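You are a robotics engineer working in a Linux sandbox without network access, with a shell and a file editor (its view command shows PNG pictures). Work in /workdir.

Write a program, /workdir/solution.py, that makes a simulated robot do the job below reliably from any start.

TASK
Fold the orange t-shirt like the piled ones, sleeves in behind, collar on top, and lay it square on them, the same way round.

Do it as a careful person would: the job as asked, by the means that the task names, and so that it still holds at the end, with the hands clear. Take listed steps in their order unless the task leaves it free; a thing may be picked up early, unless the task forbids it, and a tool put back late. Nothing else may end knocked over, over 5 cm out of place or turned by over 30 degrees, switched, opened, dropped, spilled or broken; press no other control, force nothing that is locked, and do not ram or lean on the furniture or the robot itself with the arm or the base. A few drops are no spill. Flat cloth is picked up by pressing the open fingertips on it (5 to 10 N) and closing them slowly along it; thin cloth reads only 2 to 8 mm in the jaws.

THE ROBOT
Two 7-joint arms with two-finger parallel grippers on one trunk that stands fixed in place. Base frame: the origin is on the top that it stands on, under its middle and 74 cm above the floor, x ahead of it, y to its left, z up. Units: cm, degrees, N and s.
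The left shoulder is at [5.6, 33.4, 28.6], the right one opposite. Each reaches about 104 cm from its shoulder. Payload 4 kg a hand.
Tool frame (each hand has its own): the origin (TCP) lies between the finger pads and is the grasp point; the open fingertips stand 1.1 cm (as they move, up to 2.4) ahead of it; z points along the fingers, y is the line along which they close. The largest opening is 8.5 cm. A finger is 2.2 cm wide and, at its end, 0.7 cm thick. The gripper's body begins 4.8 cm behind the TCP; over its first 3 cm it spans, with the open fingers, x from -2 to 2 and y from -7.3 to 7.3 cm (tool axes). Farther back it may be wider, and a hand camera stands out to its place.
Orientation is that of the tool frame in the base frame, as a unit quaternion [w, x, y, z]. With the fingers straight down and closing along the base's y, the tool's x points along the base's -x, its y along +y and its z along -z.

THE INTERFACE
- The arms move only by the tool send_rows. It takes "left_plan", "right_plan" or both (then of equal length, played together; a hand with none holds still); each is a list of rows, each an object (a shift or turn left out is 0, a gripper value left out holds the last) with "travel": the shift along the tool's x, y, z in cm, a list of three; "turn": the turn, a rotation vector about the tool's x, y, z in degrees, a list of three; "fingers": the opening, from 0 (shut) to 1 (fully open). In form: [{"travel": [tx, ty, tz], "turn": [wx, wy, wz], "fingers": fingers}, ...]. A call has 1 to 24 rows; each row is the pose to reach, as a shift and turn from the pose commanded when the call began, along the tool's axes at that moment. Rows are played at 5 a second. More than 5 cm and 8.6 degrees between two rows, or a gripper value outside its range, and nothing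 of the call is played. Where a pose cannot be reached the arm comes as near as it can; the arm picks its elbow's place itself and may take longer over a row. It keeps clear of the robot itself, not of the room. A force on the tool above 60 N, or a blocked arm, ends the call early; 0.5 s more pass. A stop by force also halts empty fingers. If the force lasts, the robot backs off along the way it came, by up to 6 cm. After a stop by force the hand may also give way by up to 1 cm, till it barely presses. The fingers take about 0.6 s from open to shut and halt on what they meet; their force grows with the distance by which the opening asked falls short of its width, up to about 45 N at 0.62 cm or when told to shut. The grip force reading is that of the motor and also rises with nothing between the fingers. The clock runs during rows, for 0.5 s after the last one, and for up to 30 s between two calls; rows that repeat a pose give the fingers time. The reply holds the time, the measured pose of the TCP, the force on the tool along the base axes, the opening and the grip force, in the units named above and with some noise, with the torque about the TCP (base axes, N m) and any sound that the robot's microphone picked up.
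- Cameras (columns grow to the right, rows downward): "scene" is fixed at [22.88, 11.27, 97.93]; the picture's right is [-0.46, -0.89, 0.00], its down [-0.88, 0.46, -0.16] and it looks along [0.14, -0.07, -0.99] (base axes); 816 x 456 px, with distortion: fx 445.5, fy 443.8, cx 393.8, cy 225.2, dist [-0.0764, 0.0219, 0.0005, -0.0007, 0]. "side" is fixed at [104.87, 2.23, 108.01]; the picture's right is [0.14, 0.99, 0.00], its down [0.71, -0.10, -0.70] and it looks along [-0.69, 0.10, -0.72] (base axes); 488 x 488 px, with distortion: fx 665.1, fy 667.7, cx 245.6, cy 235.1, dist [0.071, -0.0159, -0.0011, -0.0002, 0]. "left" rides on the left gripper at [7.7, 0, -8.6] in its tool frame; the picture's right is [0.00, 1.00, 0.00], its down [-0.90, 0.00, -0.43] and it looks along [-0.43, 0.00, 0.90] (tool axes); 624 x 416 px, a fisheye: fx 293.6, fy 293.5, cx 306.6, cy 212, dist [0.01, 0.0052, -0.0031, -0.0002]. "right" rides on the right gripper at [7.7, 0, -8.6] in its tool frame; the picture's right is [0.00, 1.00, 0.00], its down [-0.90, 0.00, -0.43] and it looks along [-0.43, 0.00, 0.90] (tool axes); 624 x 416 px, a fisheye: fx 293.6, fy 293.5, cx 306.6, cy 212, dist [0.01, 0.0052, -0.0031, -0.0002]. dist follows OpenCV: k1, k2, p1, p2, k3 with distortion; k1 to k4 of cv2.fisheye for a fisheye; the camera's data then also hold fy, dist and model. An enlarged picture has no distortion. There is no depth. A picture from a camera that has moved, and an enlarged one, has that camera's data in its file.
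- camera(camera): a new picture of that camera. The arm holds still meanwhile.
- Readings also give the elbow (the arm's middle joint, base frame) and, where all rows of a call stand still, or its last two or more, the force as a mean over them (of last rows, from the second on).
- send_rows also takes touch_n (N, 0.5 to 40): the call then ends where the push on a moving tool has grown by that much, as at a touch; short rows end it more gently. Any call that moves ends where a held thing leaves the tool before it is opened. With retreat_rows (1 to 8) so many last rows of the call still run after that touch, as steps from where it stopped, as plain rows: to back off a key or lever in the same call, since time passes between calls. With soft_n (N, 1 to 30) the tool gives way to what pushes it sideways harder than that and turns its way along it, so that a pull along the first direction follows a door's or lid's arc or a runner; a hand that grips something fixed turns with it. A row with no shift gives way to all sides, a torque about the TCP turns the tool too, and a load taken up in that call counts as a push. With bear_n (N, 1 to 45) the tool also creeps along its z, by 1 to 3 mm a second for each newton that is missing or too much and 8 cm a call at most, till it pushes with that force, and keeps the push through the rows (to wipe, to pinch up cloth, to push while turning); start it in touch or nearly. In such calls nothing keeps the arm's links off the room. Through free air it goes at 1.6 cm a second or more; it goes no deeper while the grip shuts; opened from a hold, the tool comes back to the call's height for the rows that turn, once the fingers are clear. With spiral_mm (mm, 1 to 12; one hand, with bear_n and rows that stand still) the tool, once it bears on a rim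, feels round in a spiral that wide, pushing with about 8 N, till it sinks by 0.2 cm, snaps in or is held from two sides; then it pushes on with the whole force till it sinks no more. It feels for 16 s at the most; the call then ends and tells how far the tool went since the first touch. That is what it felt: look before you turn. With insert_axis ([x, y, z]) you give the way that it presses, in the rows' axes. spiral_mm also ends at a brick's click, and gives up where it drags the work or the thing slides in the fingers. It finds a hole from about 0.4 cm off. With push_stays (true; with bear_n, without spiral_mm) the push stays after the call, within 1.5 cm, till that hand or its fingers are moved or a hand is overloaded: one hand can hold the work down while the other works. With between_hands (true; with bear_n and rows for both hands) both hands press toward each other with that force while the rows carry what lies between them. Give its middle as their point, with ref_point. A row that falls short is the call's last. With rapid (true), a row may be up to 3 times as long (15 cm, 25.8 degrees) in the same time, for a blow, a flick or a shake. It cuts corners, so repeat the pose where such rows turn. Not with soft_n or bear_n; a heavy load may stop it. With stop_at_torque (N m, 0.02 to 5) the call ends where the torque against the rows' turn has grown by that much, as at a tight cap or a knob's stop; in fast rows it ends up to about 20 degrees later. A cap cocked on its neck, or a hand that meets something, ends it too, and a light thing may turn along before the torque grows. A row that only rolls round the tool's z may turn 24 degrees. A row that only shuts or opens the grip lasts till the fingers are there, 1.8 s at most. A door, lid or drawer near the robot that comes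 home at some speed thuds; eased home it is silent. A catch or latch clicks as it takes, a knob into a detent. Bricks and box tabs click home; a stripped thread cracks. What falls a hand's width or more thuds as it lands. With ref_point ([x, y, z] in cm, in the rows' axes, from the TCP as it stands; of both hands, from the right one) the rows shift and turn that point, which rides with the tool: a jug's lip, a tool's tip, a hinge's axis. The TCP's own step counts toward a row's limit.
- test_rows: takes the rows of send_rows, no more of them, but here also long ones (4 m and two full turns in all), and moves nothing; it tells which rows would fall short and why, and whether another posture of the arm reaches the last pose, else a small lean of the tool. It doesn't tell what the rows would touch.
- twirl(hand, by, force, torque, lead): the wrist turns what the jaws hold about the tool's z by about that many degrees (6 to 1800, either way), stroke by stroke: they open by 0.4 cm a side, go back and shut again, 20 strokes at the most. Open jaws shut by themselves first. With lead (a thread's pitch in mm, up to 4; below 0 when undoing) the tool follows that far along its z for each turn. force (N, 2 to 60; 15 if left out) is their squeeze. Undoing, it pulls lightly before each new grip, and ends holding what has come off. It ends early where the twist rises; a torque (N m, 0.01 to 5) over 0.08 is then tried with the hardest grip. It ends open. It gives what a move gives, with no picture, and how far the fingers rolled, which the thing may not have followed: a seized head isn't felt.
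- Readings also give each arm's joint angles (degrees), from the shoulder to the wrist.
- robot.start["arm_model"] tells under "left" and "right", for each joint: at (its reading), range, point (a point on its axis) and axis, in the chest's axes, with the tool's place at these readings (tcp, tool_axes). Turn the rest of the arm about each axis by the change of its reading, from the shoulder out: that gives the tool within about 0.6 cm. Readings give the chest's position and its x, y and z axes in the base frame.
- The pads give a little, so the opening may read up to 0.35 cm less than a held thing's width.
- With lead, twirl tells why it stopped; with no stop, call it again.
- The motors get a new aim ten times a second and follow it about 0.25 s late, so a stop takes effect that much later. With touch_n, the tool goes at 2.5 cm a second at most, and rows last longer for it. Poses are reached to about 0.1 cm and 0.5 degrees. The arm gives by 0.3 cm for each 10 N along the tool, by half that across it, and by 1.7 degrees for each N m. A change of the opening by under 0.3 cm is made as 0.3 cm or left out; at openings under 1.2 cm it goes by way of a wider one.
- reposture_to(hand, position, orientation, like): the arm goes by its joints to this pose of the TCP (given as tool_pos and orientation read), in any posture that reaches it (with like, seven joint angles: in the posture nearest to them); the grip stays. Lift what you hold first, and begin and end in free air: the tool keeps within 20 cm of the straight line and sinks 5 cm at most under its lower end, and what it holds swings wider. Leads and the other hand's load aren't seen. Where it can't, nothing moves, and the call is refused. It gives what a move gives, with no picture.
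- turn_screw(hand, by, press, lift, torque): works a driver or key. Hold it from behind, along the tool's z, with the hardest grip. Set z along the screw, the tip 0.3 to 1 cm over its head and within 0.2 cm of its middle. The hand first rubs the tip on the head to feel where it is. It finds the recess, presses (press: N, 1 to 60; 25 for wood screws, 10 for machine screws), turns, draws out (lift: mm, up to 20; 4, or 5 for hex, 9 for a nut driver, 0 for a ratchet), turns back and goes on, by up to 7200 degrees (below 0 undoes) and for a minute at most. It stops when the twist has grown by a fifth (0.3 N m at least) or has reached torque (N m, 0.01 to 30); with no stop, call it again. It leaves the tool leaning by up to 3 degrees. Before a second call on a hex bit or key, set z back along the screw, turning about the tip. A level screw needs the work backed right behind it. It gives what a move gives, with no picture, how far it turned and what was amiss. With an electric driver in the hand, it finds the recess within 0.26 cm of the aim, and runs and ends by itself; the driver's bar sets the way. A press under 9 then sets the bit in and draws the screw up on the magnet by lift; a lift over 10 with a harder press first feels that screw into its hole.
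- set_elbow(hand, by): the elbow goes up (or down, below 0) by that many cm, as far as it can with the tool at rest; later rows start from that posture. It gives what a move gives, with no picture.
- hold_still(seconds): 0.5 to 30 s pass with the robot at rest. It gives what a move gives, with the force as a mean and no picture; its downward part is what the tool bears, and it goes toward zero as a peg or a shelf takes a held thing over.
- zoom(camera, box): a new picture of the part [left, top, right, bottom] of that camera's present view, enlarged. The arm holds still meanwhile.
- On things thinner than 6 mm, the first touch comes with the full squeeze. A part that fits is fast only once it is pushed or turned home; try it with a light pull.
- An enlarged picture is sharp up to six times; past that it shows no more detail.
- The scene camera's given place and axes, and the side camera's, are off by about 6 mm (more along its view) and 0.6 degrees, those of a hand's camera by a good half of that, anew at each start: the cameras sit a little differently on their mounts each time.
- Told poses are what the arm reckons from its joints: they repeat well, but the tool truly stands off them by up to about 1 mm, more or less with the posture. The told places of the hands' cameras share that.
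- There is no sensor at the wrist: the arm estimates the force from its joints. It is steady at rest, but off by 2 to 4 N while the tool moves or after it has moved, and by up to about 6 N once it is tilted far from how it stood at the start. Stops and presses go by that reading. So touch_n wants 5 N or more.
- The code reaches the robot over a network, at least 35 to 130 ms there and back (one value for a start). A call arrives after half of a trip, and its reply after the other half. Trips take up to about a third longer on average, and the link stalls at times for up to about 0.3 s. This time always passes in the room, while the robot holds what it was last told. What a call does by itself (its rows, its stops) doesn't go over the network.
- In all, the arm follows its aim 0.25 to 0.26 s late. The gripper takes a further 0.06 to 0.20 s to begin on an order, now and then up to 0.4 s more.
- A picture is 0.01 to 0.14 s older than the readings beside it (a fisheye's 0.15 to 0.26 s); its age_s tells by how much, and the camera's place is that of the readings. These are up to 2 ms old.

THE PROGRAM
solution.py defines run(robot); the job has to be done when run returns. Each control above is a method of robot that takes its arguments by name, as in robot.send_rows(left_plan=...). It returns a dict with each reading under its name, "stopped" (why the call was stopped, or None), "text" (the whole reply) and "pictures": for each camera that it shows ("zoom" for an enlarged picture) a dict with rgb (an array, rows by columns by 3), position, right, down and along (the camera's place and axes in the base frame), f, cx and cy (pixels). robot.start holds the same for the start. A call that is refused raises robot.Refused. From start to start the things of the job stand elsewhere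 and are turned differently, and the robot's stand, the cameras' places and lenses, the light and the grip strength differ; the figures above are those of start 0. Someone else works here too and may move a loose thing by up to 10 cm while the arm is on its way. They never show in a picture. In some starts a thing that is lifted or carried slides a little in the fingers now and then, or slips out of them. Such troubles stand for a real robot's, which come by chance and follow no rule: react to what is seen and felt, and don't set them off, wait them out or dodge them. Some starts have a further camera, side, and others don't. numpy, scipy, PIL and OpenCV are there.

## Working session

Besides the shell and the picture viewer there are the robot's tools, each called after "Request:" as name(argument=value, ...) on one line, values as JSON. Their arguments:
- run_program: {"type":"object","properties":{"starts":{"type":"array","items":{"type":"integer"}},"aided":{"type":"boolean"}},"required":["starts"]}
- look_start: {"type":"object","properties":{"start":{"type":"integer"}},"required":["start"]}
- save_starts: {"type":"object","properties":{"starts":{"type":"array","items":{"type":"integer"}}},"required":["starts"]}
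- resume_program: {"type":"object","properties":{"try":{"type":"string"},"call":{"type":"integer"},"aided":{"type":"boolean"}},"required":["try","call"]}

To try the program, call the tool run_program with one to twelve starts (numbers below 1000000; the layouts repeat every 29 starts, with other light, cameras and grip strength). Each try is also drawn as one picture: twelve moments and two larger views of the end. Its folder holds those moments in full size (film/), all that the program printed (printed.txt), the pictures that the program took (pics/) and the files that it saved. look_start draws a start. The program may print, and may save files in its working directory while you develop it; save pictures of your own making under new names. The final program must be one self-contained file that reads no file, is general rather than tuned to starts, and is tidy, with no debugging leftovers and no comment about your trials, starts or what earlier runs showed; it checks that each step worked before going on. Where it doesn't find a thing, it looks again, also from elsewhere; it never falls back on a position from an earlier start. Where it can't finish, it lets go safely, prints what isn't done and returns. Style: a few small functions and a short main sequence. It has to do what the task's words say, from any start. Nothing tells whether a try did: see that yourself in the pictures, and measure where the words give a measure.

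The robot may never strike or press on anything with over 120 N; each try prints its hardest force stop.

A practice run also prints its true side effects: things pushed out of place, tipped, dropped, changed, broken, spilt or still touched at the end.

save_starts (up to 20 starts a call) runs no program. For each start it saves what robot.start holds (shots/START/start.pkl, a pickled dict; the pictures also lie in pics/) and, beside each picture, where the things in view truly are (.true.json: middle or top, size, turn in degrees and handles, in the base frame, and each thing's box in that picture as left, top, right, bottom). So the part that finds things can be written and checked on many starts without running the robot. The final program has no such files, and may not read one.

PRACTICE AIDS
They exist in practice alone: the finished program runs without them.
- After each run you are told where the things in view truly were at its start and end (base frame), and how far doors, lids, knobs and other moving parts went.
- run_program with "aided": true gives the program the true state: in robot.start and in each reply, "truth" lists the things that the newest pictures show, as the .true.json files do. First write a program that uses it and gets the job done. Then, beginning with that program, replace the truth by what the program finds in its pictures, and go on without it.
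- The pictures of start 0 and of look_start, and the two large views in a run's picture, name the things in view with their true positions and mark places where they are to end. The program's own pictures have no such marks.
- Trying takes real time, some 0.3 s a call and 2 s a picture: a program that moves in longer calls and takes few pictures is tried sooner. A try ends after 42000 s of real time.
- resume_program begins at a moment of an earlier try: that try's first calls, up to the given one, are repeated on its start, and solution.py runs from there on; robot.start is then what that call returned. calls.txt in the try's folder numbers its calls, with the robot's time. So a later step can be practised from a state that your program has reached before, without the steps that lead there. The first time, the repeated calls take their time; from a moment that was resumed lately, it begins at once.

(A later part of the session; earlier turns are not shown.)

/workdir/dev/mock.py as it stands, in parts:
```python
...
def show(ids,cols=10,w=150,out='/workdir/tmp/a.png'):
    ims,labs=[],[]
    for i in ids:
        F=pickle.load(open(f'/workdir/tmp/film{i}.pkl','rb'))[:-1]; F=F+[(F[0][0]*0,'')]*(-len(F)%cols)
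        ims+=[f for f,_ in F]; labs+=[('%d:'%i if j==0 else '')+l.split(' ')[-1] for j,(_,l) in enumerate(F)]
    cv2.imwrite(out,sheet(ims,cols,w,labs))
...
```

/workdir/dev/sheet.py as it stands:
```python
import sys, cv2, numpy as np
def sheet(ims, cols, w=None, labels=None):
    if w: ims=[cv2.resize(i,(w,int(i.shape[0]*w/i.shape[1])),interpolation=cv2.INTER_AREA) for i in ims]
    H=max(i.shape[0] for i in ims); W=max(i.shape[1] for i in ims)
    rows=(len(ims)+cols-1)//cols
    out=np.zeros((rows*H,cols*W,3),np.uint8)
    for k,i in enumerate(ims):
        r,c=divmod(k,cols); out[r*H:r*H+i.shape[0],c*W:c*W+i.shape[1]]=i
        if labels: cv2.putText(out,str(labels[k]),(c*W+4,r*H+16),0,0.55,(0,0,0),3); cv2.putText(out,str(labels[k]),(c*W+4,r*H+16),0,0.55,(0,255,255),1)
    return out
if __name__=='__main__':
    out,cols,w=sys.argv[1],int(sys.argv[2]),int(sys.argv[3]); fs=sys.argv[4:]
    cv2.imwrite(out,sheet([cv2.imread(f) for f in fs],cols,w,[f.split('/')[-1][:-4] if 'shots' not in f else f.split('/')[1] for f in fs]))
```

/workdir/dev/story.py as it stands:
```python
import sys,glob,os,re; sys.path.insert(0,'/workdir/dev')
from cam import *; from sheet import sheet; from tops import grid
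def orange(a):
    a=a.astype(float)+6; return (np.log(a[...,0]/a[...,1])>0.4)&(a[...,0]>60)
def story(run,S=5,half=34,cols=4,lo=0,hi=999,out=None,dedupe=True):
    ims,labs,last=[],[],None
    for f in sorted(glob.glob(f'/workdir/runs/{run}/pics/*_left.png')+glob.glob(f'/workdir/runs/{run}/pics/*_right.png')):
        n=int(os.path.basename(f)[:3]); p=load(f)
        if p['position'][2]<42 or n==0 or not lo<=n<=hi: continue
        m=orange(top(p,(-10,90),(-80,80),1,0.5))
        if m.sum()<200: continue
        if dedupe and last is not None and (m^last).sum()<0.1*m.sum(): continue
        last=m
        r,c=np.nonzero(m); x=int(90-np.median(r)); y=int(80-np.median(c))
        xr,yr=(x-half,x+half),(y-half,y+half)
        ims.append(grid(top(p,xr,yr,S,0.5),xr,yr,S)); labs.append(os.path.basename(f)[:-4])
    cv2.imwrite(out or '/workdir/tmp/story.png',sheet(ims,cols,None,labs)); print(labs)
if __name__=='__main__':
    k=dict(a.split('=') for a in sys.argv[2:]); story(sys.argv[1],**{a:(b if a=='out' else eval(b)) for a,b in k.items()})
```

```bash
cd /workdir; cat src/c_arm.py; cat dev/harness.py; cat tmp/v.py; cat dev/variants.py
```

```text
# ---------------------------------------------------------------- arms

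HANDS = ("left", "right")
BASE = {"left": 6 + 33j, "right": 6 - 33j}
FOOTINGS = np.array([0, *BASE.values()])
SHOULDER_HEIGHT, UPPER_ARM, FOREARM = 28.6, 42.1, 31.4
TIP, WRIST = 2.4, 33.4  # from the shut fingertips back to the TCP, and to the wrist
HAND_BALLS = np.array([[0, 0, -2, 2], [0, 2.6, -7, 2.8], [0, -2.6, -7, 2.8], [0, 0, -12.5, 4.3], [0, 0, -19, 4.6],
                       [0, 0, -26, 4.6], [0, 0, -WRIST, 5.2], [7.7, 0, -12, 2.7], [5.5, 2.5, -18.5, 3],
                       [5.5, -2.5, -18.5, 3]])
FIXED_BALLS = np.array([[0, 0, 3, 6], [2, 0, 10, 5], [-13, 0, 70, 12]] + [[-z / 4, 0, z, 3] for z in range(18, 60, 7)]
                       + [[base.real, base.imag, z, 5] for base in BASE.values() for z in (4, 12, 20, 28)])
LOW, HOVER, FARTHEST = 9, 12, 68  # heights of the fingertips, and how far ahead any part of an arm may go
LINK_RADII = [5.4, 6.5, 8, 5.2, 6, 7.5, 9]  # wider toward the elbow, which the arm places by itself
LEANS = np.r_[0, (np.array([[10], [22], [35], [50], [68]]) * heading(np.arange(0, 360, 30))).ravel()]


def make_pose(place, height, yaw, lean=0):
    return np.stack(np.broadcast_arrays(np.real(place), np.imag(place), height, yaw, np.real(lean), np.imag(lean)), -1)


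def place_of(pose):
    return pose[..., 0] + 1j * pose[..., 1]


def raised(pose, by):
    return pose + make_pose(0, by, 0)


def turned(poses):
    """The tool's rotations at these poses."""
    _, _, _, yaw, lean_x, lean_y = np.reshape(poses, (-1, 6)).T
    upright = Rotation.from_euler("xz", np.c_[np.full_like(yaw, 180), yaw], degrees=True)
    return Rotation.from_rotvec(np.c_[lean_y, -lean_x, 0 * yaw], degrees=True) * upright


def dot(a, b):
    return (a * b).sum(-1, keepdims=True)


def normed(vectors):
    return vectors / np.sqrt(dot(vectors, vectors) + 1e-9)


def gaps(balls, others):
    """The least gap between each set of balls and each other set."""
    a, b = balls.reshape(-1, 4), others.reshape(-1, 4)
    squares = dot(a[:, :3], a[:, :3]) + dot(b[:, :3], b[:, :3]).T - 2 * a[:, :3] @ b[:, :3].T
    gap = np.sqrt(over(squares)) - a[:, 3:] - b[:, 3]
    return gap.reshape(*balls.shape[:2], *others.shape[:2]).min((1, 3))


def posture(hand, poses):
    """How awkward these poses are for the arm with its elbow up, and balls that cover the arm."""
    poses = np.reshape(poses, (-1, 6))
    axes = turned(poses).as_matrix()
    centres = poses[:, None, :3] + HAND_BALLS[:, :3] @ axes.transpose(0, 2, 1)
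    shoulder, wrist = np.r_[xy(BASE[hand]), SHOULDER_HEIGHT], centres[:, 6]
    span, line = np.linalg.norm(wrist - shoulder, axis=1, keepdims=True), normed(wrist - shoulder)
    along = (UPPER_ARM ** 2 - FOREARM ** 2 + span ** 2) / (2 * span)
    elbow = shoulder + along * line + np.sqrt(over(UPPER_ARM ** 2 - along ** 2)) * normed([0, 0, 1] - line * line[:, 2:])
    forearm, fingers = normed(wrist - elbow), axes[..., 2]
    hinge, outward = normed(np.cross(fingers, forearm)), place_of(wrist) - BASE[hand]
    bend = np.degrees(np.arccos(np.clip(dot(forearm, fingers)[:, 0], -1, 1)))
    roll = np.degrees(np.arccos(np.clip(dot(hinge, axes[..., 1])[:, 0], -1, 1)))
    roll = np.maximum(roll, np.abs(poses[:, 3] - bearing(outward)))
    links = np.stack([start + share * (elbow - start) for start in (wrist, shoulder + 0 * wrist)
                      for share in (0.25, 0.5, 0.75)] + [elbow], 1)
    balls = np.concatenate([np.dstack([centres, 0 * centres[..., 0] + HAND_BALLS[:, 3]]),
                            np.dstack([links, 0 * links[..., 0] + LINK_RADII])], 1)
    room = np.minimum(gaps(balls[:, :12], FIXED_BALLS[None])[:, 0], (balls[:, 1:, 2] - balls[:, 1:, 3]).min(1))
    behind = ((BASE[hand] - place_of(elbow)) / unit(outward)).real
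    excess = [29.5 - span[:, 0], span[:, 0] - 68, (bend - 102) / 3, (25 - bend) / 4, (roll - 130) / 9,
              (behind - 3) / 3, (20 - np.abs(outward)) / 3, 1.5 * (2.5 - room), (balls[..., 0] + balls[..., 3]).max(1) - FARTHEST]
    return (over(np.array(excess)) ** 2).sum(0), balls


class Course:
    """A hand's way with the leans it could take at each pose.

    For a pinch both fingertips stay level. With a roll, the hand keeps that lean along the pinched ridge.
    """

    def __init__(self, hand, way, surcharge=0, roll=None):
        low, ridge = way[:, 2:3] < LOW, heading(way[:, 3:4])
        self.leans = np.tile(LEANS, (len(way), 1)) if roll is None else ridge * (roll + 1j * np.linspace(-48, 48, 9))
        if low[0]:
            self.leans[0] = ridge[0] * (np.linspace(-42, 42, len(LEANS)) if roll is None else roll)
        self.hand, self.poses = hand, way[:, None] + make_pose(0, 0, 0, self.leans)
        strain, balls = posture(hand, self.poses)
        self.costs = strain.reshape(self.leans.shape) + np.abs(self.leans) ** 2 / np.where(low, 900, 2400) + surcharge / len(way)
        if low[0]:
            self.costs[0] += posture(hand, raised(self.poses[0], HOVER))[0]
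        self.balls = balls.reshape(*self.leans.shape, -1, 4)
        self.least = self.costs.min(1).sum()


def fit_pair(first, second, limit=np.inf):
    """The leans with which two courses stay in reach and clear of each other: the cost and the ways."""
    total, chosen = 0, []
    for k in range(len(first.poses)):
        costs = [course.costs[k].copy() for course in (first, second)]
        for cost, course, last in zip(costs, (first, second), chosen[-1] if chosen else ()):
            cost += np.abs(course.leans[k] - course.leans[k - 1, last]) ** 2 / 900
        for spread in (0, 6):
            a, b = (np.flatnonzero(cost <= cost.min() + spread) for cost in costs)
            clash = over(5 - gaps(first.balls[k, a], second.balls[k, b])) ** 2
            if not clash.any():
                break
        both = costs[0][a, None] + costs[1][b] + clash
        i, j = np.unravel_index(both.argmin(), both.shape)
        total += both[i, j]
        chosen.append((a[i], b[j]))
        if total > limit:
            return np.inf, None
    steps = np.arange(len(chosen))
    return total, {course.hand: course.poses[steps, pick] for course, pick in zip((first, second), zip(*chosen))}


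def best_pair(pairs):
    best = np.inf, None
    for first, second in sorted(pairs, key=lambda pair: pair[0].least + pair[1].least):
        if first.least + second.least < best[0]:
            best = cheapest([best, fit_pair(first, second, best[0])])
    return best


def pinch_courses(hand, way, twists, rolls):
    """The courses of a hand for a way that begins with a pinch: either way round, and a little twisted."""
    for flip, twist, roll in itertools.product((0, 180), twists, rolls):
        course = way + make_pose(0, 0, flip + twist)
        off = course[:, 3] - bearing(place_of(course) - BASE[hand])
        course[:, 3] -= 360 * round((off.min() + off.max()) / 720)
        yield Course(hand, course, abs(twist) / 18, roll)


def rest_pose(hand):
    outward = heading(10 * np.sign(BASE[hand].imag))
    return make_pose(BASE[hand] + 27 * outward, 44, bearing(outward))


def plan_ways(ways, twists=(0, -25, 25), rolls=(None,)):
    """Fit yaws and leans to the hands' ways: the cost, and each hand's poses. A hand with no way rests."""
    stops = len(next(iter(ways.values())))
    ways = {hand: ways.get(hand, np.tile(rest_pose(hand), (stops, 1))) for hand in HANDS}
    courses = [pinch_courses(hand, way, twists, rolls) if way[0, 2] < LOW else [Course(hand, way)]
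               for hand, way in ways.items()]
    return best_pair(itertools.product(*courses))


def reach_cost(hand, places):
    """A quick guess at how awkward it is to work at these places."""
    distance = np.abs(places - BASE[hand])
    excess = [(30 - distance) / 9, (20 - distance) / 3, (distance - 63) / 10, (distance - 86) / 2,
              (19 - np.abs(places)) / 3, (12 - np.real(places)) / 4]
    return (over(np.array(excess)) ** 2).sum(0)


def pair_cost(left, right):
    """A quick guess at how awkward it is to have the hands at these places together."""
    apart = []
    for sign, hand, own, other in ((-1, "left", left, right), (1, "right", right, left)):
        seen = (other - BASE[hand]) * np.conj(unit(own - BASE[hand]))
        apart.append(np.where(seen.real < np.abs(own - BASE[hand]), sign * seen.imag, np.abs(own - other)))
    return reach_cost("left", left) + reach_cost("right", right) + (over(15 - np.minimum(*apart)) / 5) ** 2


class Rig:
    """The robot, moved by poses of the fingertips."""

    def __init__(self, robot):
        self.robot, self.state = robot, dict(robot.start)
        self.yaw, self.holding = dict.fromkeys(HANDS, 0), set()

    def call(self, control, **arguments):
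        reply = getattr(self.robot, control)(**arguments)
        self.state.update(reply)
        return reply

    def picture(self, hand):
        return self.call("camera", camera=hand)["pictures"][hand]

    def tool(self, hand):
        return np.array(self.state[hand + "_tool_pos"]), Rotation.from_quat(np.roll(self.state[hand + "_orientation"], -1))

    def pose(self, hand):
        position, rotation = self.tool(hand)
        fingers = rotation.apply([0, 0, 1])
        lean = unit(place_of(fingers)) * np.degrees(np.arccos(np.clip(-fingers[2], -1, 1)))
        yaw = -bearing(place_of((turned(make_pose(0, 0, 0, lean))[0].inv() * rotation).apply([1, 0, 0])))
        tip = position + TIP * fingers
        return make_pose(place_of(tip), tip[2], self.yaw[hand] + wrap(yaw - self.yaw[hand]), lean)

    def holds(self, hand):
        return 0.12 < self.state[hand + "_grip_width"] < 2.4

    def settle(self, hand, pose):
        """Go to a pose by the joints, with the elbow up and the wrist bent the usual way."""
        rotation, swivel = turned(pose)[0], float(-np.sign(BASE[hand].imag) * bearing(place_of(pose) - BASE[hand]))
        self.call("reposture_to", hand=hand, position=(pose[:3] - rotation.apply([0, 0, TIP])).tolist(),
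                  orientation=np.roll(rotation.as_quat(), 1).tolist(), like=[swivel, 15, 0, 90, 0, 75, 0])
        self.yaw[hand] = pose[3]

    def unwind(self, limit=55):
        """Settle an arm whose elbow has swung out by more than that or whose wrist has flipped, lest a joint run out."""
        for hand in HANDS:
            joints = self.state[hand + "_joint angles"]
            if abs(joints[2]) > limit or joints[5] < 0:
                with contextlib.suppress(self.robot.Refused):
                    self.settle(hand, self.pose(hand))

    def rows(self, hand, poses, openings):
        position, rotation = self.tool(hand)
        goals = turned(poses)
        travels = rotation.inv().apply(poses[:, :3] - goals.apply([0, 0, TIP]) - position)
        turns = (rotation.inv() * goals).as_rotvec(degrees=True)
        return [{"travel": travel.tolist(), "turn": turn.tolist(),
                 **({} if np.isnan(cm) or hand in self.holding else {"fingers": cm / 8.5})}
                for travel, turn, cm in zip(travels, turns, openings)]

    def move(self, ways, openings=np.nan, step=4.4, **options):
        """Lead the hands through their poses together, free ones with these openings (cm); tell if they got there."""
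        ways = {hand: np.vstack([self.pose(hand), way]) for hand, way in ways.items()}
        legs = np.abs(np.diff(list(ways.values()), axis=1))
        swing = np.linalg.norm(legs[..., 4:], axis=2) + legs[..., 3]
        counts = np.ceil(np.maximum(np.linalg.norm(legs[..., :3], axis=2) / step, swing / 8.2).max(0) + 1e-6).astype(int)
        times = np.concatenate([k + np.arange(1, count + 1) / count for k, count in enumerate(counts)])
        openings = np.repeat(np.broadcast_to(openings, counts.shape), counts).astype(float)
        for part in np.array_split(np.arange(len(times)), np.ceil(len(times) / 24)):
            poses = {hand: np.array([np.interp(times[part], np.arange(len(way)), column) for column in way.T]).T
                     for hand, way in ways.items()}
            plans = {hand + "_plan": self.rows(hand, poses[hand], openings[part]) for hand in ways}
            stopped = self.call("send_rows", **plans, **options)["stopped"]
            self.yaw.update({hand: poses[hand][:, 3].mean() for hand in ways})
            self.yaw.update({hand: self.pose(hand)[3] for hand in ways})
            if stopped or any(np.linalg.norm(self.pose(hand)[:3] - poses[hand][-1, :3]) > 1.5 for hand in ways):
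                return False
        return True

    def glide(self, ways, openings=np.nan):
        """Like move, with the hands leaning further where reach or the other hand asks for it."""
        stops = len(next(iter(ways.values())))
        _, fitted = fit_pair(*(Course(hand, ways.get(hand, np.tile(self.pose(hand), (stops, 1)))) for hand in HANDS))
        return self.move({hand: fitted[hand] for hand in ways}, openings)

    def travel(self, goals, openings=np.nan):
        """Bring hands to new poses through free air, together or one after the other."""
        shares = np.linspace(0, 1, 7)[:, None]
        ways = {hand: self.pose(hand) + shares * (goals.get(hand, self.pose(hand)) - self.pose(hand)) for hand in HANDS}
        for hand in goals:
            ways[hand][1:-1, 2] = np.maximum(ways[hand][1:-1, 2], HOVER)
        together, early, late = np.arange(1, 7), np.minimum(np.arange(1, 13), 6), over(np.arange(-5, 7))
        timings = [(together, together)] + [(early, late), (late, early)] * (len(goals) == 2)
        _, fitted = best_pair([[Course(hand, ways[hand][timing], len(timing) / 6)
                                for hand, timing in zip(HANDS, pair)] for pair in timings])
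        if not self.move({hand: np.vstack([fitted[hand][:-1], goals[hand]]) for hand in goals}, openings):
            raise Setback("a hand did not get to its place")
import time as _time, sys as _sys
_LOG = open('log.txt', 'w'); _T0 = _time.time(); _N = [0]
def log(*a): _LOG.write(' '.join(map(str, a)) + '\n'); _LOG.flush()
def _r(v, n=1): return str(np.round(np.asarray(v, float), n).tolist()).replace(' ', '').replace('.0,', ',').replace('.0]', ']')
def _c(z): return '(%.1f,%.1f)' % (np.real(z), np.imag(z))
def _where():
    f = _sys._getframe(2); st = []
    while f:
        if f.f_globals is globals() and not f.f_code.co_name.startswith(('_', '<')) and f.f_code.co_name not in ('call', 'move', 'run', 'picture'): st.append(f.f_code.co_name)
        f = f.f_back
    return '/'.join(st[::-1][-3:])
class _Out(BaseException): pass
_call = Rig.call
def _logged(self, control, **k):
    if _time.time() - _T0 > WALL and not self.holding: raise _Out()
    r = _call(self, control, **k); _N[0] += 1
    head = '%d t%.1f w%d %s %s' % (_N[0], self.state['time_s'], _time.time() - _T0, _where(), k.get('camera', ''))
    if control == 'camera':
        for t in r.get('truth') or []:
            if 'own_corners' in t: head += ' TRUTH own %s neck %s open %s top %s' % (_r(t['own_corners']), _r(t['neck']), t['lies_open'], t['top_z'])
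    else:
        for h in HANDS:
            if h + '_plan' in k or k.get('hand') == h: head += ' | %s %s F%s w%s ff%.0f q%s' % (h[0], _r(self.pose(h)), _r(r[h + '_force'], 0), r[h + '_grip_width'], r[h + '_finger_force'], _r(r[h + '_joint angles'], 0))
        odd = [l for l in r['text'].split('\n') if l and not l.startswith(('left_', 'right_', 'chest', 'time', 'truth')) and 'joints allow' not in l]
        if r['stopped'] or odd: head += ' !! %s %s' % (str(r['stopped'])[:110].replace('the force on the tool changed by as much as was asked; the commanded pose now', 'TOUCH'), str(odd)[:200] if not r['stopped'] else '')
    log(head); return r
Rig.call = _logged
def _spy(name, after):
    f = globals()[name]
    def _g(*a, **k):
        r = f(*a, **k); after(r, *a, **k); return r
    globals()[name] = _g
def _shots(r, rig, *a, **k):
    for c in ('scene', 'side'):
        if c in rig.robot.start['pictures']: rig.call('camera', camera=c)
_spy('carry', _shots)
_spy('match', lambda r, m, e, *a, **k: log('   match n%d %.2f at %s %.0f area %d' % (sum(map(len, e)), r[0], _c(r[1].origin), bearing(r[1].ahead), area(m))))
_spy('folding_sites', lambda r, *a: log('   folding min %.1f' % r[1].min()))
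_spy('plan_piling', lambda r, *a: 'folding_sites' in _where() or log('   piling %.1f' % r[0]))
_spy('ready_to_fold', lambda r, sc, v, f, n: log('   ready', r, n, area(v.printed), sleeves_aside(sc, v.shirt, f), '%.1f' % tucking_cost(sc, f)))
_spy('choose_site', lambda r, *a: log('   site %.1f %s %.0f' % (r[0], _c(r[1].origin), bearing(r[1].ahead))))
_spy('find_pile', lambda r, *a: log('   pile', r[1], '%s %.1f %.1f x %.1f' % (_c(r[0].frame.origin), bearing(r[0].frame.ahead), r[0].length, r[0].width)))
_spy('flaws_of', lambda r, *a: log('   flaws', {k.split()[1]: round(float(x), 2) for k, x in r.items()}))
_spy('box_round', lambda r, *a: log('   box %s %.1f %.1f x %.1f' % (_c(r.frame.origin), bearing(r.frame.ahead), r.length, r.width)))
_pile_up = pile_up
WAISTS = []
def pile_up(rig, *a):
    v = WAISTS.pop(0) if WAISTS else {}; old = {k: globals()[k] for k in v}; globals().update(v); log('   WAIST', v)
    try: _pile_up(rig, *a)
    finally: globals().update(old)
    _shots(None, rig); log('   ALL', rig.call('camera', camera='scene').get('truth'))
_print = print
def print(*a, **k):
    _print(*a, **k)
    if not k: log('   PRINT', *a)
_run = run
def run(robot):
    v = VARIANTS.get((*robot.start['left_tool_pos'], *robot.start['right_tool_pos']), {}); globals().update(v); log(v)
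    try: _run(robot)
    except _Out: print('wall')
    except Exception:
        import traceback; log(traceback.format_exc()); print('EXC')
WALL = 6000
VARIANTS = {}
import sys; sys.path.insert(0,'/workdir/dev'); from variants import write
W=lambda i,g,r,p=10,**k:dict(WAIST_INSET=i,WAIST_GAPE=g,ROLL=r,WAIST_PRESS=p,**k)
write({26:W(3.2,4.5,10),24:W(3.2,6,10),17:W(2.5,4.5,10),13:W(3.2,4.5,10),25:W(4,6,10),9:W(3.2,6,18)},4800)
import sys,pickle; sys.path.insert(0,'/workdir/dev'); import build
def write(V,wall=5400,extra=''):
    T={}
    for i,v in V.items():
        s=pickle.load(open(f'/workdir/shots/{i}/start.pkl','rb')); T[tuple(s['left_tool_pos']+s['right_tool_pos'])]=v; print(i,'side' in s['pictures'],end='; ')
    assert len(T)==len(V)
    open('/workdir/solution.py','w').write(build.build('harness.py')+'WALL = %d\nVARIANTS = %r\n'%(wall,T)+extra)
```

```bash
cd /workdir; sed -n 283,300p src/d_job.py; cat dev/mock.py; grep -n "ready\|site\|PRINT\|folding" tmp/log.txt | head -80
```

```text
def put_down(rig, scene):
    """Lower whatever is still held on a free part of the table, and let go."""
    poses = {hand: rig.pose(hand) for hand in rig.holding}
    places = [place_of(pose) for hand, pose in poses.items() if rig.holds(hand) and pose[2] > LOW]
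    if places:
        room = np.minimum(scene.edge, scene.clear).clip(max=20) - over(22 - MAP.real)
        free = MAP.flat[np.argmax(room - np.abs(MAP - np.mean(places)) / 6)]
        shift = np.array([0, 1, 1]) * (free - np.mean(places))
        rig.glide({hand: make_pose(place_of(pose) + shift, [48, 48, LOW], pose[3]) for hand, pose in poses.items()})
    if poses:
        let_go(rig)


@contextlib.contextmanager
def recovering(rig, scene):
    """Try something; after a setback, say so and get the hands free."""
    try:
        yield
"""Runs the built program on the local cloth world."""
import os; os.environ['OMP_NUM_THREADS']='1'; os.environ['OPENBLAS_NUM_THREADS']='1'
import sys,pickle,json,time,types,numpy as np,cv2
sys.path.insert(0,'/workdir/dev'); cv2.setNumThreads(1)
from scipy.spatial.transform import Rotation as Rot
from multiprocessing import Pool
import cam,build,bench
from bench import Bench,P,CL,HANDS,xy,heading
from sheet import sheet
from ik import Arm
STAND={**{i:'A' for i in (0,1,3,7,8,10,11,13,14,16,17,19,24,28)},**{i:'B' for i in (2,4,5,6,15,18,20,21,22,23,25,26,27)},9:'C',12:'C'}
def load(*extra):
    S=types.ModuleType('S'); exec(compile(build.build(*extra),'solution.py','exec'),S.__dict__); return S
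def heap(k,seed):
    f='/workdir/tmp/heap_%s_%d.pkl'%(''.join(c for c in str(k) if c.isalnum()),seed)
    if not os.path.exists(f):
        b=Bench(**k); b.posts=[]; b.c.flat(0,1,True); rng=np.random.default_rng(seed); g=-15+20.5j
        b.pinch({'left':P(g,0,rng.uniform(-40,40))}); y=b.p['left'][3]; j=lambda:complex(*rng.normal(size=2))*4
        b.go({'left':P(np.array([g-8j,-15,-15+j(),-15+j(),-15+j(),-15,-15+16j]),[30,58,45,33,22,14,1.5],y+np.array([0,1,2,3,3,3,3])*rng.uniform(-40,40))})
        b.go({'left':b.p['left']+P(0,np.array([0,10]),0)},3); b.wait(1); pickle.dump(b.c.x.copy(),open(f,'wb'))
    return pickle.load(open(f,'rb'))
def rect(S,top):
    ring=S.outline(top); ring=ring[(ring.real>S.MAP.real.min()+1)&(np.abs(ring.imag)<88)&(ring.real<98)]; best=None
    for a in heading(np.arange(-45,45,.5)):
        q=xy(S.MAP[::2,::2][top[::2,::2]]/a); lo,hi=q.min(0),q.max(0); r=xy(ring/a); e=np.minimum(np.abs(r-lo),np.abs(r-hi)).min(1).mean()
        if best is None or e<best[0]: best=e,complex(*(lo+hi)/2)*a,a,*(hi-lo)/2
    return best[1:]
class Out(BaseException): pass
class Mock:
    class Refused(Exception): pass
    def __init__(s,S,i,k,layers,begin):
        s.S=S; s.start=pickle.load(open(f'/workdir/shots/{i%29}/start.pkl','rb')); s.st={a:v for a,v in s.start.items() if a!='pictures'}
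        tr=json.load(open(f'/workdir/shots/{i%29}/pics/000_scene.true.json'))['things']; b=[t for t in tr if 'blue' in t['name']][0]
        s.top,s.foreign=pickle.load(open('/workdir/tmp/tables.pkl','rb'))[STAND[i%29]]; S.find_table=lambda p:(s.top,s.foreign); S.from_above=s.above
        s.w=w=Bench(layers=layers,**k); w.pile=(complex(*b['centre'][:2]),heading(b['yaw']+90)); s.pile=S.Frame(*w.pile); w.top=rect(S,s.top); w.wall=73 if STAND[i%29]=='C' else None
        s.stand=STAND[i%29]; s.wa=np.degrees(np.angle(w.top[1]))%90+90
        o=tr[0]; ctr=complex(*o['centre'][:2]); tip=complex(*o['own_corners'][3][:2]); c=w.c
        c.x[:]=heap(k,i%4); z=c.x[:,0]+1j*c.x[:,1]; z-=z.mean(); s1=complex(*w.at(-15+22j)[:2])-complex(*c.x[:,:2].mean(0)); c.x[:,:2]=xy((z-s1)*S.unit(tip-ctr)/S.unit(s1)+tip+2*S.unit(tip-ctr))
        if begin=='flat':
            sc=S.Scene([]); sc.place_pile(S.Box(s.pile,22,18)); T=sc.folding[0]; j=sc.folding[1].argmin(); c.flat(T.origin[j,0],T.ahead[j,0],True)
        c.x[:,2]+=4.2*np.array([w.ground(p)>0 for p in c.x]); w.wait(1)
        s.arm={h:Arm(m) for h,m in s.start['arm_model'].items()}; s.q={h:np.radians(s.st[h+'_joint angles']) for h in HANDS}
        s.film=[]; s.worst={}; s.cpu=0; s.notes=[]; s.n=0; s.clock=time.process_time()
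    def R(s,h): return Rot.from_quat(np.roll(s.st[h+'_orientation'],-1))
    def begin(s):
        d=time.process_time()-s.clock; s.cpu+=d; s.w.wait(min(d,2)); s.st['stopped']=None; s.n+=1
        if s.w.t>s.TMAX: raise Out()
    def end(s,**k):
        for h,H in s.w.h.items():
            s.st[h+'_tool_pos']=list(H.goal[:,3]); s.st[h+'_orientation']=list(np.roll(Rot.from_matrix(H.goal[:,:3]).as_quat(),1)); s.st[h+'_grip_width']=min(.05+.3*H.layers,1) if H.grab else H.w
        for h in HANDS: s.st[h+'_joint angles']=list(np.degrees(s.q[h]))
        s.st['time_s']=s.w.t; s.clock=time.process_time(); return dict(s.st,text='',**k)
    def reposture_to(s,hand,position,orientation,like=None):
        s.begin(); s.w.h[hand].set(np.array(position),Rot.from_quat(np.roll(orientation,-1))); s.w.t+=4; q=np.radians(like); R=Rot.from_quat(np.roll(orientation,-1)).as_matrix()
        if s.n>3: s.notes.append('~%s%s%d'%(hand[0],s.where()[-3][:4],np.degrees(s.q[hand][2])))
        q=min((q+np.eye(7)[6]*a for a in np.arange(-2.8,2.9,.4)),key=lambda q:np.linalg.norm(s.arm[hand].fk(q)[1]-R))
        for _ in range(40): q=s.arm[hand].step(q,np.array(position),R,bias=lambda q,a:-.3*np.eye(7)[2]*q[2])
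        s.q[hand]=q; return s.end()
    def hold_still(s,seconds): s.begin(); s.w.wait(seconds); return s.end()
    def audit(s,goal):
        S=s.S; B={}; st=dict(s.st)
        for h,(p,R,_) in goal.items(): st[h+'_tool_pos']=p; st[h+'_orientation']=np.roll(R.as_quat(),1)
        for h in S.HANDS:
            r=S.Rig.__new__(S.Rig); r.state=st; r.yaw={h:S.bearing(complex(*(st[h+'_tool_pos']-r.tool(h)[1].apply([0,0,31]))[:2])-S.BASE[h])}; Q=r.pose(h); k,B[h]=S.posture(h,Q); s.note('strain',k[0],(h,Q.round()))
            if s.w.wall: s.note('wall',B[h][0,:10,0].max()+3,h)
        s.note('clash',-S.gaps(B['left'],B['right'])[0,0],'')
    def audit2(s):
        B={}
        for h in HANDS:
            p,R,_,J=s.arm[h].fk(s.q[h]); hb=s.S.HAND_BALLS; L=np.array([a+t*(J[3]-a) for a in (J[5],J[1]) for t in (.25,.5,.75,1)])
            B[h]=np.r_[np.c_[p+2.4*R[:,2]+hb[:,:3]@R.T,hb[:,3]],np.c_[L,np.full(8,5.2)]][None]
            z=B[h][0,:,0]+1j*B[h][0,:,1]
            if s.stand=='A': s.note('back',((z-(6+33j))/heading(s.wa)).real.max()+5.2,h[0])
            s.note('post',-s.S.gaps(B[h][:,:13],s.S.FIXED_BALLS[None])[0,0],h[0])
        s.note('meet',-s.S.gaps(B['left'],B['right'])[0,0],'')
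    def where(s):
        f=sys._getframe(1); st=[]
        while f:
            if f.f_code.co_filename=='solution.py' and f.f_code.co_name not in ('call','move','run','lay_flat','picture'): st.append(f.f_code.co_name[:6])
            f=f.f_back
        return st[::-1]
    def note(s,k,v,what):
        if v<={'strain':8,'wall':70,'clash':-1,'elbow':80,'limit':-.5,'back':19,'meet':-1.5,'post':0}[k]: return
        k=k[0]+':'+'/'.join(s.where()[-3:])
        if v>s.worst.get(k,(-99,))[0]: s.worst[k]=(round(float(v)),s.n,what if isinstance(what,str) else what[0][0]+str(what[1].astype(int).tolist()).replace(' ',''))
    def send_rows(s,left_plan=None,right_plan=None,touch_n=None,bear_n=None,**k):
        s.begin(); plans={h:p for h,p in (('left',left_plan),('right',right_plan)) if p}; json.dumps(plans)
        assert len({len(p) for p in plans.values()})==1 and all(len(p)<=24 for p in plans.values())
        base={h:(np.array(s.st[h+'_tool_pos']),s.R(h)) for h in plans}; last=dict(base); R_=[]
        for rows in zip(*plans.values()):
            goal={}
            for h,r in zip(plans,rows):
                p0,R0=base[h]; p=p0+R0.apply(r['travel']); R=R0*Rot.from_rotvec(r['turn'],degrees=True); a,Ra=last[h]; last[h]=p,R
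                assert np.linalg.norm(p-a)<=5 and np.degrees((Ra.inv()*R).magnitude())<=8.6,(p-a,np.degrees((Ra.inv()*R).magnitude())); assert 0<=r.get('fingers',0)<=1
                goal[h]=(p,R,r['fingers']*8.5 if 'fingers' in r else None)
            R_.append(goal); touch_n or s.audit(goal)
            for h,(p,R,_) in goal.items():
                q=s.q[h]=s.arm[h].step(s.q[h],p,R.as_matrix(),n=3); s.note('elbow',abs(np.degrees(q[2])),h[0]); m=np.degrees(np.maximum(q-s.arm[h].hi,s.arm[h].lo-q)); s.note('limit',m.max(),h[0]+str(m.argmax()+1))
            touch_n or s.audit2()
        had={h for h,H in s.w.h.items() if H.grab}
        if s.w.play(R_,bool(touch_n)): s.st['stopped']='touch'
        for h,H in s.w.h.items():
            if H.grab and h not in had: s.notes.append('%s@%s'%(h[0],str(np.unique(np.round(H.grab[4]/5)*5)[:3]).replace(' ','').replace('.','')))
        return s.end()
    def camera(s,camera):
        s.begin()
        if camera in ('scene','side'): return s.end(pictures={})
        R=s.R(camera); pic={k:v for k,v in s.start['pictures'][camera].items() if k!='rgb'}
        pic.update(position=np.array(s.st[camera+'_tool_pos'])+R.apply([7.7,0,-8.6]),right=R.apply([0,1,0]),down=R.apply([-.902,0,-.431]),along=R.apply([-.431,0,.902]),x=s.w.c.x.copy())
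        if pic['position'][2]>35 and (not s.film or np.abs(s.lastx-pic['x']).max()>1.5): s.shot(); s.lastx=pic['x']
        s.end(); return dict(pictures={camera:pic},text='',stopped=None)
    def shot(s):
        pic=dict(position=np.array([30,0,3000.]),x=s.w.c.x); im=s.above(pic,0,False)[...,::-1]
        o=(s.w.c.x.max(0)+s.w.c.x.min(0))/2; r,c=int(np.clip((o[0]+20)*4,140,340)),int(np.clip((o[1]+90)*4,140,580))
        s.film.append((im[r-140:r+140,c-140:c+140][::-1,::-1].copy(),'%d %s'%(s.n,s.op+('x%d'%s.w.c.crossings())*bool(s.w.c.crossings()))))
    op=''
    def above(s,pic,height,clip=True):
        S=s.S; im=np.where(s.top[...,None],np.uint8([190,165,120]),np.uint8([150,135,115])); C=pic['position']; c=s.w.c
        def px(Q): q=C+(Q-C)*((C[2]-height)/np.maximum(C[2]-Q[...,2:],1)); return (q[...,1::-1]-[-90,-20])*4
        shape=s.pile.world(np.array([-11.2-9.2j,-11.2+9.2j,9.5+9.2j,11.2+5.3j,9.3+2j,9.3-2j,11.2-5.3j,9.5-9.2j])); cv2.fillPoly(im,[np.rint(4*px(np.c_[xy(shape),np.full(8,3.)])).astype(np.int32)],(50,100,170),shift=2)
        x=pic['x']; m,uv,n,front,pos=c.draw(np.c_[px(x),x[:,2]],480,720,x); col=c.colours(uv,n,front,pos); ok=(pos[:,2]>-1)|~s.top[m]; col=np.where(ok[:,None],col,im[m]); im[m]=col
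        Z=np.zeros(m.shape,np.float32); Z[m]=pos[:,2]; ao=np.clip(cv2.dilate(Z,np.ones((3,3)))-Z,0,1.2)*m; im=im*(1-.4*ao/1.2)[...,None]
        if clip:
            p=cam.project(pic,np.dstack([S.MAP.real,S.MAP.imag,np.full(S.MAP.shape,height)])[::2,::2]); ok=(p[...,0]>0)&(p[...,0]<624)&(p[...,1]>0)&(p[...,1]<416)&~((p[...,1]>290)&(np.abs(p[...,0]-307)<190))
            im=im*ok.repeat(2,0).repeat(2,1)[...,None]
        return im.astype(np.uint8)
    def score(s):
        b=s.w; uv,n,front,pos=b.heights(); q=(pos[:,0]+1j*pos[:,1]-b.pile[0])/b.pile[1]
        e=np.array([q.real.max()-11.45,-q.real.min()-11.45,q.imag.max()-9.45,-q.imag.min()-9.45]); top=front&(uv.real>-27)&(np.abs(uv.imag)<12)
        if top.sum()<10: return 'BAD none'
        lo,hi=np.percentile(q.imag[top],[1,99]); st=max(lo-q.imag.min(),q.imag.max()-hi); neck=(complex(*b.at(-1.7)[:2])-b.pile[0])/b.pile[1]
        ok=np.abs(e).max()<2.5 and abs(np.ptp(q.real)-22.9)<2.5 and abs(np.ptp(q.imag)-18.9)<2.5 and st<1.6 and abs(neck.imag)<2.5 and top.mean()>.85
        return '%s z%.1f L%.1f W%.1f s%.1f e%s top%.2f'%('GOOD' if ok else 'BAD',pos[:,2].max()-4.2,np.ptp(q.real),np.ptp(q.imag),st,str(e.round(1).tolist()).replace(' ',''),top.mean())
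def trial(i,kw):
    kw=dict(kw); V=kw.pop('V',0); k=CL[kw.pop('cloth',i%len(CL))]; layers=kw.pop('layers','all'); begin=kw.pop('begin',''); Mock.TMAX=kw.pop('TMAX',450); extra=kw.pop('extra',())
    S=load(*extra); S.__dict__.update(kw); m=Mock(S,i,k,layers,begin); t=time.time()
    S.print=lambda *a,**k:print(*a,**k) if k else m.notes.append('<'+' '.join(map(str,a))+'>')
    bc=S.broad_corner
    def bc2(scene,shirt):
        if m.n>20: return bc(scene,shirt)
        p=complex(*m.w.at(-15+22j)[:2]); return S.outermost(scene,shirt,lambda r:-np.abs(r-p))
    S.broad_corner=bc2; pinch=S.pinch; init=S.Rig.__init__
    def init2(r,robot): init(r,robot); m.rig=r
    S.Rig.__init__=init2
    def pinch2(rig,scene,ways,*a,**k):
        m.op=sys._getframe(1).f_code.co_name[:6]; m.w.layers=layers if m.op=='pile_u' else 'top'; m.w.c.p['ghost']=m.op!='pile_u'; m.notes.append('|%s %.0f/%.0f'%(m.op,m.cost,sum(S.posture(h,w)[0].sum() for h,w in ways.items()))); return pinch(rig,scene,ways,*a,**k)
    S.pinch=pinch2; ch=S.cheapest
    def ch2(r):
        r=ch(r)
        if sys._getframe(1).f_code.co_name not in ('best_pair',): m.cost=r[0]
        return r
    S.cheapest=ch2
    if kw.get('STOP'):
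        def stop(*a): m.notes.append('<FLAT>'); raise Out()
        setattr(S,kw['STOP'],stop)
    try: S.run(m)
    except Out: m.notes.append('<TMAX>')
    except Exception:
        import traceback; traceback.print_exc(limit=-4)
    m.shot(); pickle.dump(m.film,open(f'/workdir/tmp/film{i}.pkl','wb'))
    print(i,STAND[i%29],m.score(),'t%d act%d cpu%.0f wall%d'%(m.w.t,m.w.active,m.cpu,time.time()-t),' '.join(n for n in m.notes if V or '@' not in n)[:400],('\n      '+' '.join('%s=%d#%d%s'%(k,*v) for k,v in m.worst.items())) if m.worst else '',flush=True)
def show(ids,cols=10,w=150,out='/workdir/tmp/a.png'):
    ims,labs=[],[]
    for i in ids:
        F=pickle.load(open(f'/workdir/tmp/film{i}.pkl','rb'))[:-1]; F=F+[(F[0][0]*0,'')]*(-len(F)%cols)
        ims+=[f for f,_ in F]; labs+=[('%d:'%i if j==0 else '')+l.split(' ')[-1] for j,(_,l) in enumerate(F)]
    cv2.imwrite(out,sheet(ims,cols,w,labs))
if __name__=='__main__':
    os.chdir('/workdir/tmp'); kw={a.split('=')[0]:eval(a.split('=',1)[1]) for a in sys.argv[1:] if '=' in a}; ids=[int(a) for a in sys.argv[1:] if '=' not in a]; cols=kw.pop('cols',10)
    with Pool(2,maxtasksperchild=1) as p: p.starmap(trial,[(i,kw) for i in ids],1)
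    show(ids,cols,1500//cols)
7:6 t11.0 w0 survey/look_for_pile/look_at   pil   pile True (42.4,26.2) 131.0 22.3 x   fol   folding min 19.1
14:   site 6.8 (17.5,-12.5) -150
15:   site 5.8 (27.5,-17.5) -80
30:   site 25.1 (17.5,5.0) 160
31:   site 51.3 (35.0,17.5) 80
49:   site 41.1 (25.0,-13.0) -90
50:   site 106.4 (22.0,-10.7) -110
52:42 t74.9 w24 spread/pinch/check_un   site 48.43 t74.9 w24 spre43 t80.8 w24 spread/pinch/tra44 t76.2 w24 lay_flat/spread/pinch  | l [45.3,18.7,2,81.3,0,0] F[0,0,0] w3.0 ff0 q[32,38,18,112,-20,33,-82] | r [41.3,-7.5,2,81.3,0,0] F[0,0,0] w3.0 ff0 q[34,39,-3,108,3,34,43]
65:    site 6.0 (17.5,-12.5) -150
66:   site 8.6 (17.5,-12.5) -150
83:   site 24.4 (17.5,5.0) 160
84:   site 51.6 (35.0,17.5) 80
106:   site 73.4 (23.4,-14.9) -100
107:   site 71.4 (19.5,-18.2) -110
130:   ready False 1 42.625 True 30.7
131:   site 106.9 (39.0,15.4) 60
132:   site 100.3 (19.5,-18.2) -110
154:   site 68.4 (23.4,-14.9) -100
155:   site 78.7 (19.5,-18.2) -110
159:129 t222.3 w67 lay_flat/spread/pinch  | l [35.6,-16.4,2.4,-1.5,-21,0.   site 136.7 (22.0,-10.7) -110
192:   site 68.2 (23.4,-14.9) -100
193:   site 78.3 (19.5,-18.2) -110
214:   site 36.7 (30.2,11.2) 70
215:   site 113.6 (16.6,6.3) 170
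```

```bash
cd /workdir; python3 dev/mock.py 17 0 extra="('harness.py',)" TMAX=300 >/dev/null 2>&1; python3 dev/mock.py 17 extra="('harness.py',)" TMAX=350 ; grep -n "ready\|site\|PRINT\|folding\|match\|piling" tmp/log.txt | cut -c1-150 | head -90; python3 -c "import sys; sys.path.insert(0,'dev'); import mock; mock.show([17],6,250)"
```

```text
17 A BAD z-1.3 L44.5 W45.7 s16.3 e[2.7,18.9,46.8,-20.0] top0.43 t352 act187 cpu15 wall67 |draw_o 6/1 |open_o 26/0 ~runwi43 |spread 48/0 |spread 59/1 ~lunwi-41 ~runwi-36 |spread 59/0 |spread 54/0 |draw_o 7/1 ~lunwi54 |open_o 24/0 ~lunwi-43 |spread 58/0 |spread 78/21 ~lunwi33 |spread 74/22 ~lunwi36 |spread 39/0 <TMAX> 
      s:spread/pinch/_logge=10#61r[11,-4,2,52,-5,-7] s:_g/carry/_logge=12#183l[20,23,44,-19,-6,-3]
9:   folding min 19.1
12:   match n11 1.86 at (-10.8,-3.3) -160 area 417
13:   match n4 1.56 at (-10.8,-3.1) -160 area 417
14:   match n10 1.27 at (31.0,-7.4) -15 area 417
15:   match n10 1.30 at (21.8,20.4) 51 area 417
16:   site 6.8 (17.5,-12.5) -150
17:   site 5.8 (27.5,-17.5) -80
33:   site 25.7 (17.5,5.0) 160
34:   site 51.7 (35.0,17.5) 80
53:   match n11 1.67 at (9.3,-15.2) -129 area 871
54:   match n4 1.41 at (52.1,-11.3) -21 area 871
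55:   match n10 0.21 at (29.6,-12.2) -61 area 871
56:   match n10 0.49 at (31.8,-11.1) -60 area 871
57:   site 99.2 (30.2,11.2) 70
58:   site 48.4 (16.6,6.3) 170
75:   match n11 1.15 at (7.9,8.5) 167 area 1257
76:   match n4 0.82 at (7.4,6.9) 169 area 1257
77:   match n10 0.18 at (8.8,8.8) 167 area 1257
78:   match n10 0.19 at (8.6,7.9) 167 area 1257
79:   site 75.4 (30.2,11.2) 70
80:   site 59.2 (16.6,6.3) 170
99:   match n11 1.27 at (8.9,6.2) 172 area 1221
100:   match n4 0.70 at (8.5,4.7) 175 area 1221
101:   match n10 0.98 at (10.4,9.4) 169 area 1221
102:   match n10 0.13 at (10.0,6.6) 171 area 1221
103:   site 58.9 (23.4,-14.9) -100
104:   site 135.1 (19.5,-18.2) -110
121:   match n11 1.25 at (23.1,19.1) 90 area 1213
122:   match n4 0.49 at (21.7,19.9) 93 area 1213
123:   match n10 0.77 at (23.6,17.8) 91 area 1213
124:   match n10 0.18 at (19.7,17.3) 99 area 1213
125:   site 110.7 (30.2,11.2) 70
126:   site 53.6 (16.6,6.3) 170
143:   match n11 1.53 at (20.8,26.2) 103 area 1171
144:   match n4 0.85 at (8.4,6.0) 171 area 1171
145:   match n10 0.71 at (12.7,9.2) 161 area 1171
146:   match n10 0.84 at (11.9,5.4) 175 area 1171
147:   site 6.6 (17.5,-12.5) -150
148:   site 8.6 (17.5,-12.5) -150
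164:   site 24.4 (17.5,5.0) 160
165:   site 51.3 (40.0,-10.0) -40
184:   match n11 1.42 at (9.0,15.3) 148 area 1058
185:   match n4 0.40 at (8.3,12.6) 153 area 1058
186:   match n10 1.05 at (38.7,-15.3) -55 area 1058
187:   match n10 0.99 at (13.3,3.9) 175 area 1058
188:   site 57.8 (23.4,-14.9) -100
189:   site 132.7 (19.5,-18.2) -110
206:   match n11 0.84 at (24.3,21.1) 89 area 1291
207:   match n4 0.38 at (24.2,21.2) 89 area 1291
208:   match n10 0.15 at (25.6,20.4) 87 area 1291
209:   match n10 0.16 at (24.9,20.5) 87 area 1291
210:   ready False 1 0.0 True 8.4
211:   site 143.6 (39.0,15.4) 60
212:   site 77.9 (19.5,-18.2) -110
232:   match n11 1.33 at (26.4,20.5) 79 area 1156
233:   match n4 0.31 at (26.7,20.4) 79 area 1156
234:   match n10 0.89 at (30.6,14.5) 70 area 1156
235:   match n10 0.14 at (25.2,16.1) 81 area 1156
236:   site 137.2 (23.4,-14.9) -100
237:   site 73.9 (19.5,-18.2) -110
255:   match n11 1.34 at (26.9,21.3) 79 area 1155
256:   match n4 0.36 at (27.6,21.0) 78 area 1155
257:   match n10 0.89 at (30.8,15.5) 71 area 1155
258:   match n10 0.13 at (25.6,16.7) 80 area 1155
259:   site 38.7 (30.2,11.2) 70
260:   site 111.3 (16.6,6.3) 170
```

View /workdir/tmp/a.png

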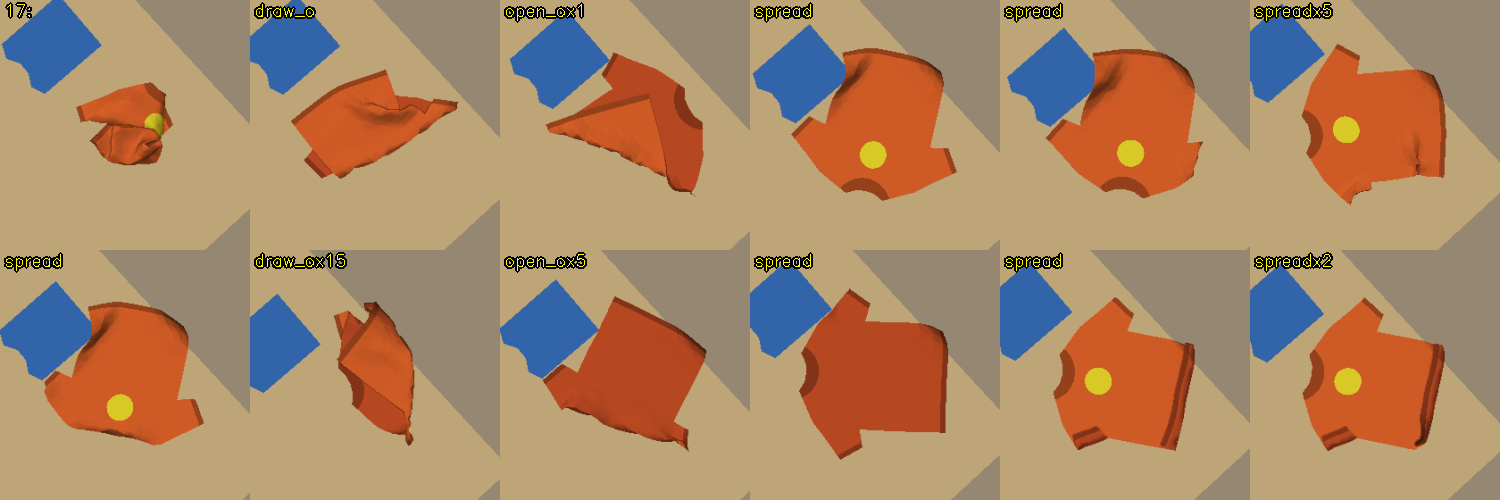

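```bash
cd /workdir; ls runs | tail -20; ls tmp/src_b4; cat dev/stories.py | head -40; cat tmp/m4.py
```

```text
013_start5
013_start9
014_start12
014_start13
014_start18
014_start25
014_start3
014_start6
015_start12
015_start13
015_start18
015_start25
015_start3
015_start6
016_start13
016_start17
016_start24
016_start25
016_start26
016_start9
a_base.py
b_see.py
c_arm.py
d_job.py
import sys; sys.path.insert(0,'/workdir/dev')
from story import *
k=dict(S=2.7,half=34,cols=8,lo=9); out='/workdir/tmp/a.png'; ims=[]
for a in sys.argv[1:]:
    if a.startswith('out='): out=a[4:]
    elif '=' in a: k[a.split('=')[0]]=eval(a.split('=')[1])
for r in sys.argv[1:]:
    if '=' not in r: story(r,**k,out='/workdir/tmp/s.png'); ims.append(cv2.imread('/workdir/tmp/s.png'))
W=max(i.shape[1] for i in ims); cv2.imwrite(out,np.vstack([np.pad(i,((0,6),(0,W-i.shape[1]),(0,0))) for i in ims]))
import sys,glob,re,os; sys.path.insert(0,'/workdir/tmp')
from m2 import *
import cam; from sheet import sheet
def views():
    out=[]
    for run in sorted(glob.glob('/workdir/runs/01[2-9]_*')+glob.glob('/workdir/runs/02*')):
        if not os.path.exists(run+'/log.txt'): continue
        F=[f for f in sorted(glob.glob(run+'/pics/*.png')) if not os.path.basename(f).startswith('000') and re.search('left|right',f)]; k=0; last=None
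        for l in open(run+'/log.txt'):
            m=re.match(r'\d+ t\S+ w\d+ (\S+) (left|right)( TRUTH|$)',l.rstrip())
            if m: last=(m[1],F[k]); k+=1
            if l.startswith('   match') and last and 'tuck' not in last[0]: out.append(last[1]); last=None
    return out
def job(f):
    i=int(re.search(r'start(\d+)',f)[1])%29; v=S.read_view(cam.load(f)); hid=S.depth_in(T[STAND[i]][0])<0.5
    if S.area(v.shirt)<700: return None
    R=[]
    for h in (None,hid):
        R.append([S.match(v.shirt,S.SKIRT+S.YOKE,None,h),min((S.match(v.shirt,e,None,h) for e in (S.UPPER_EDGE,S.mirrored(S.UPPER_EDGE))),key=lambda r:r[1]),S.match(v.shirt,S.SKIRT,None,h)])
    im=S.from_above(cam.load(f),.4)[...,::-1].copy()
    for (F,e),E,c in zip(R[1][::2],(S.SKIRT+S.YOKE,S.SKIRT),((255,0,0),(0,255,0))):
        if e<1.2:
            for l in E: cv2.polylines(im,[np.rint(S.xy(F.world(np.array(l))-S.MAP_CORNER)[:,::-1]*4).astype(np.int32)],False,c,1)
    o=S.MAP[v.shirt].mean(); r,c=int((o.real+20)*4),int((o.imag+90)*4); im=np.pad(im,((150,150),(150,150),(0,0)))[r+20:r+280,c+20:c+280][::-1,::-1].copy()
    return f,[[e for _,e in r] for r in R],im,S.area(v.shirt)
if __name__=='__main__':
    with Pool(2) as p: R=[r for r in p.map(job,views(),1) if r]
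    R.sort(key=lambda r:r[1][1][2]); print(len(R))
    for f,(a,b),im,A in R:
        cv2.putText(im,'%.2f %.2f %.2f'%tuple(a),(2,235),0,.6,(0,0,0),2); cv2.putText(im,'%.2f %.2f %.2f %d'%(*b,A),(2,255),0,.6,(128,0,0),2)
    cv2.imwrite('/workdir/tmp/a.png',sheet([r[2] for r in R],9,195,[re.sub(r'.*runs/0|start|/pics|_(left|right).*','',r[0]) for r in R]))
```

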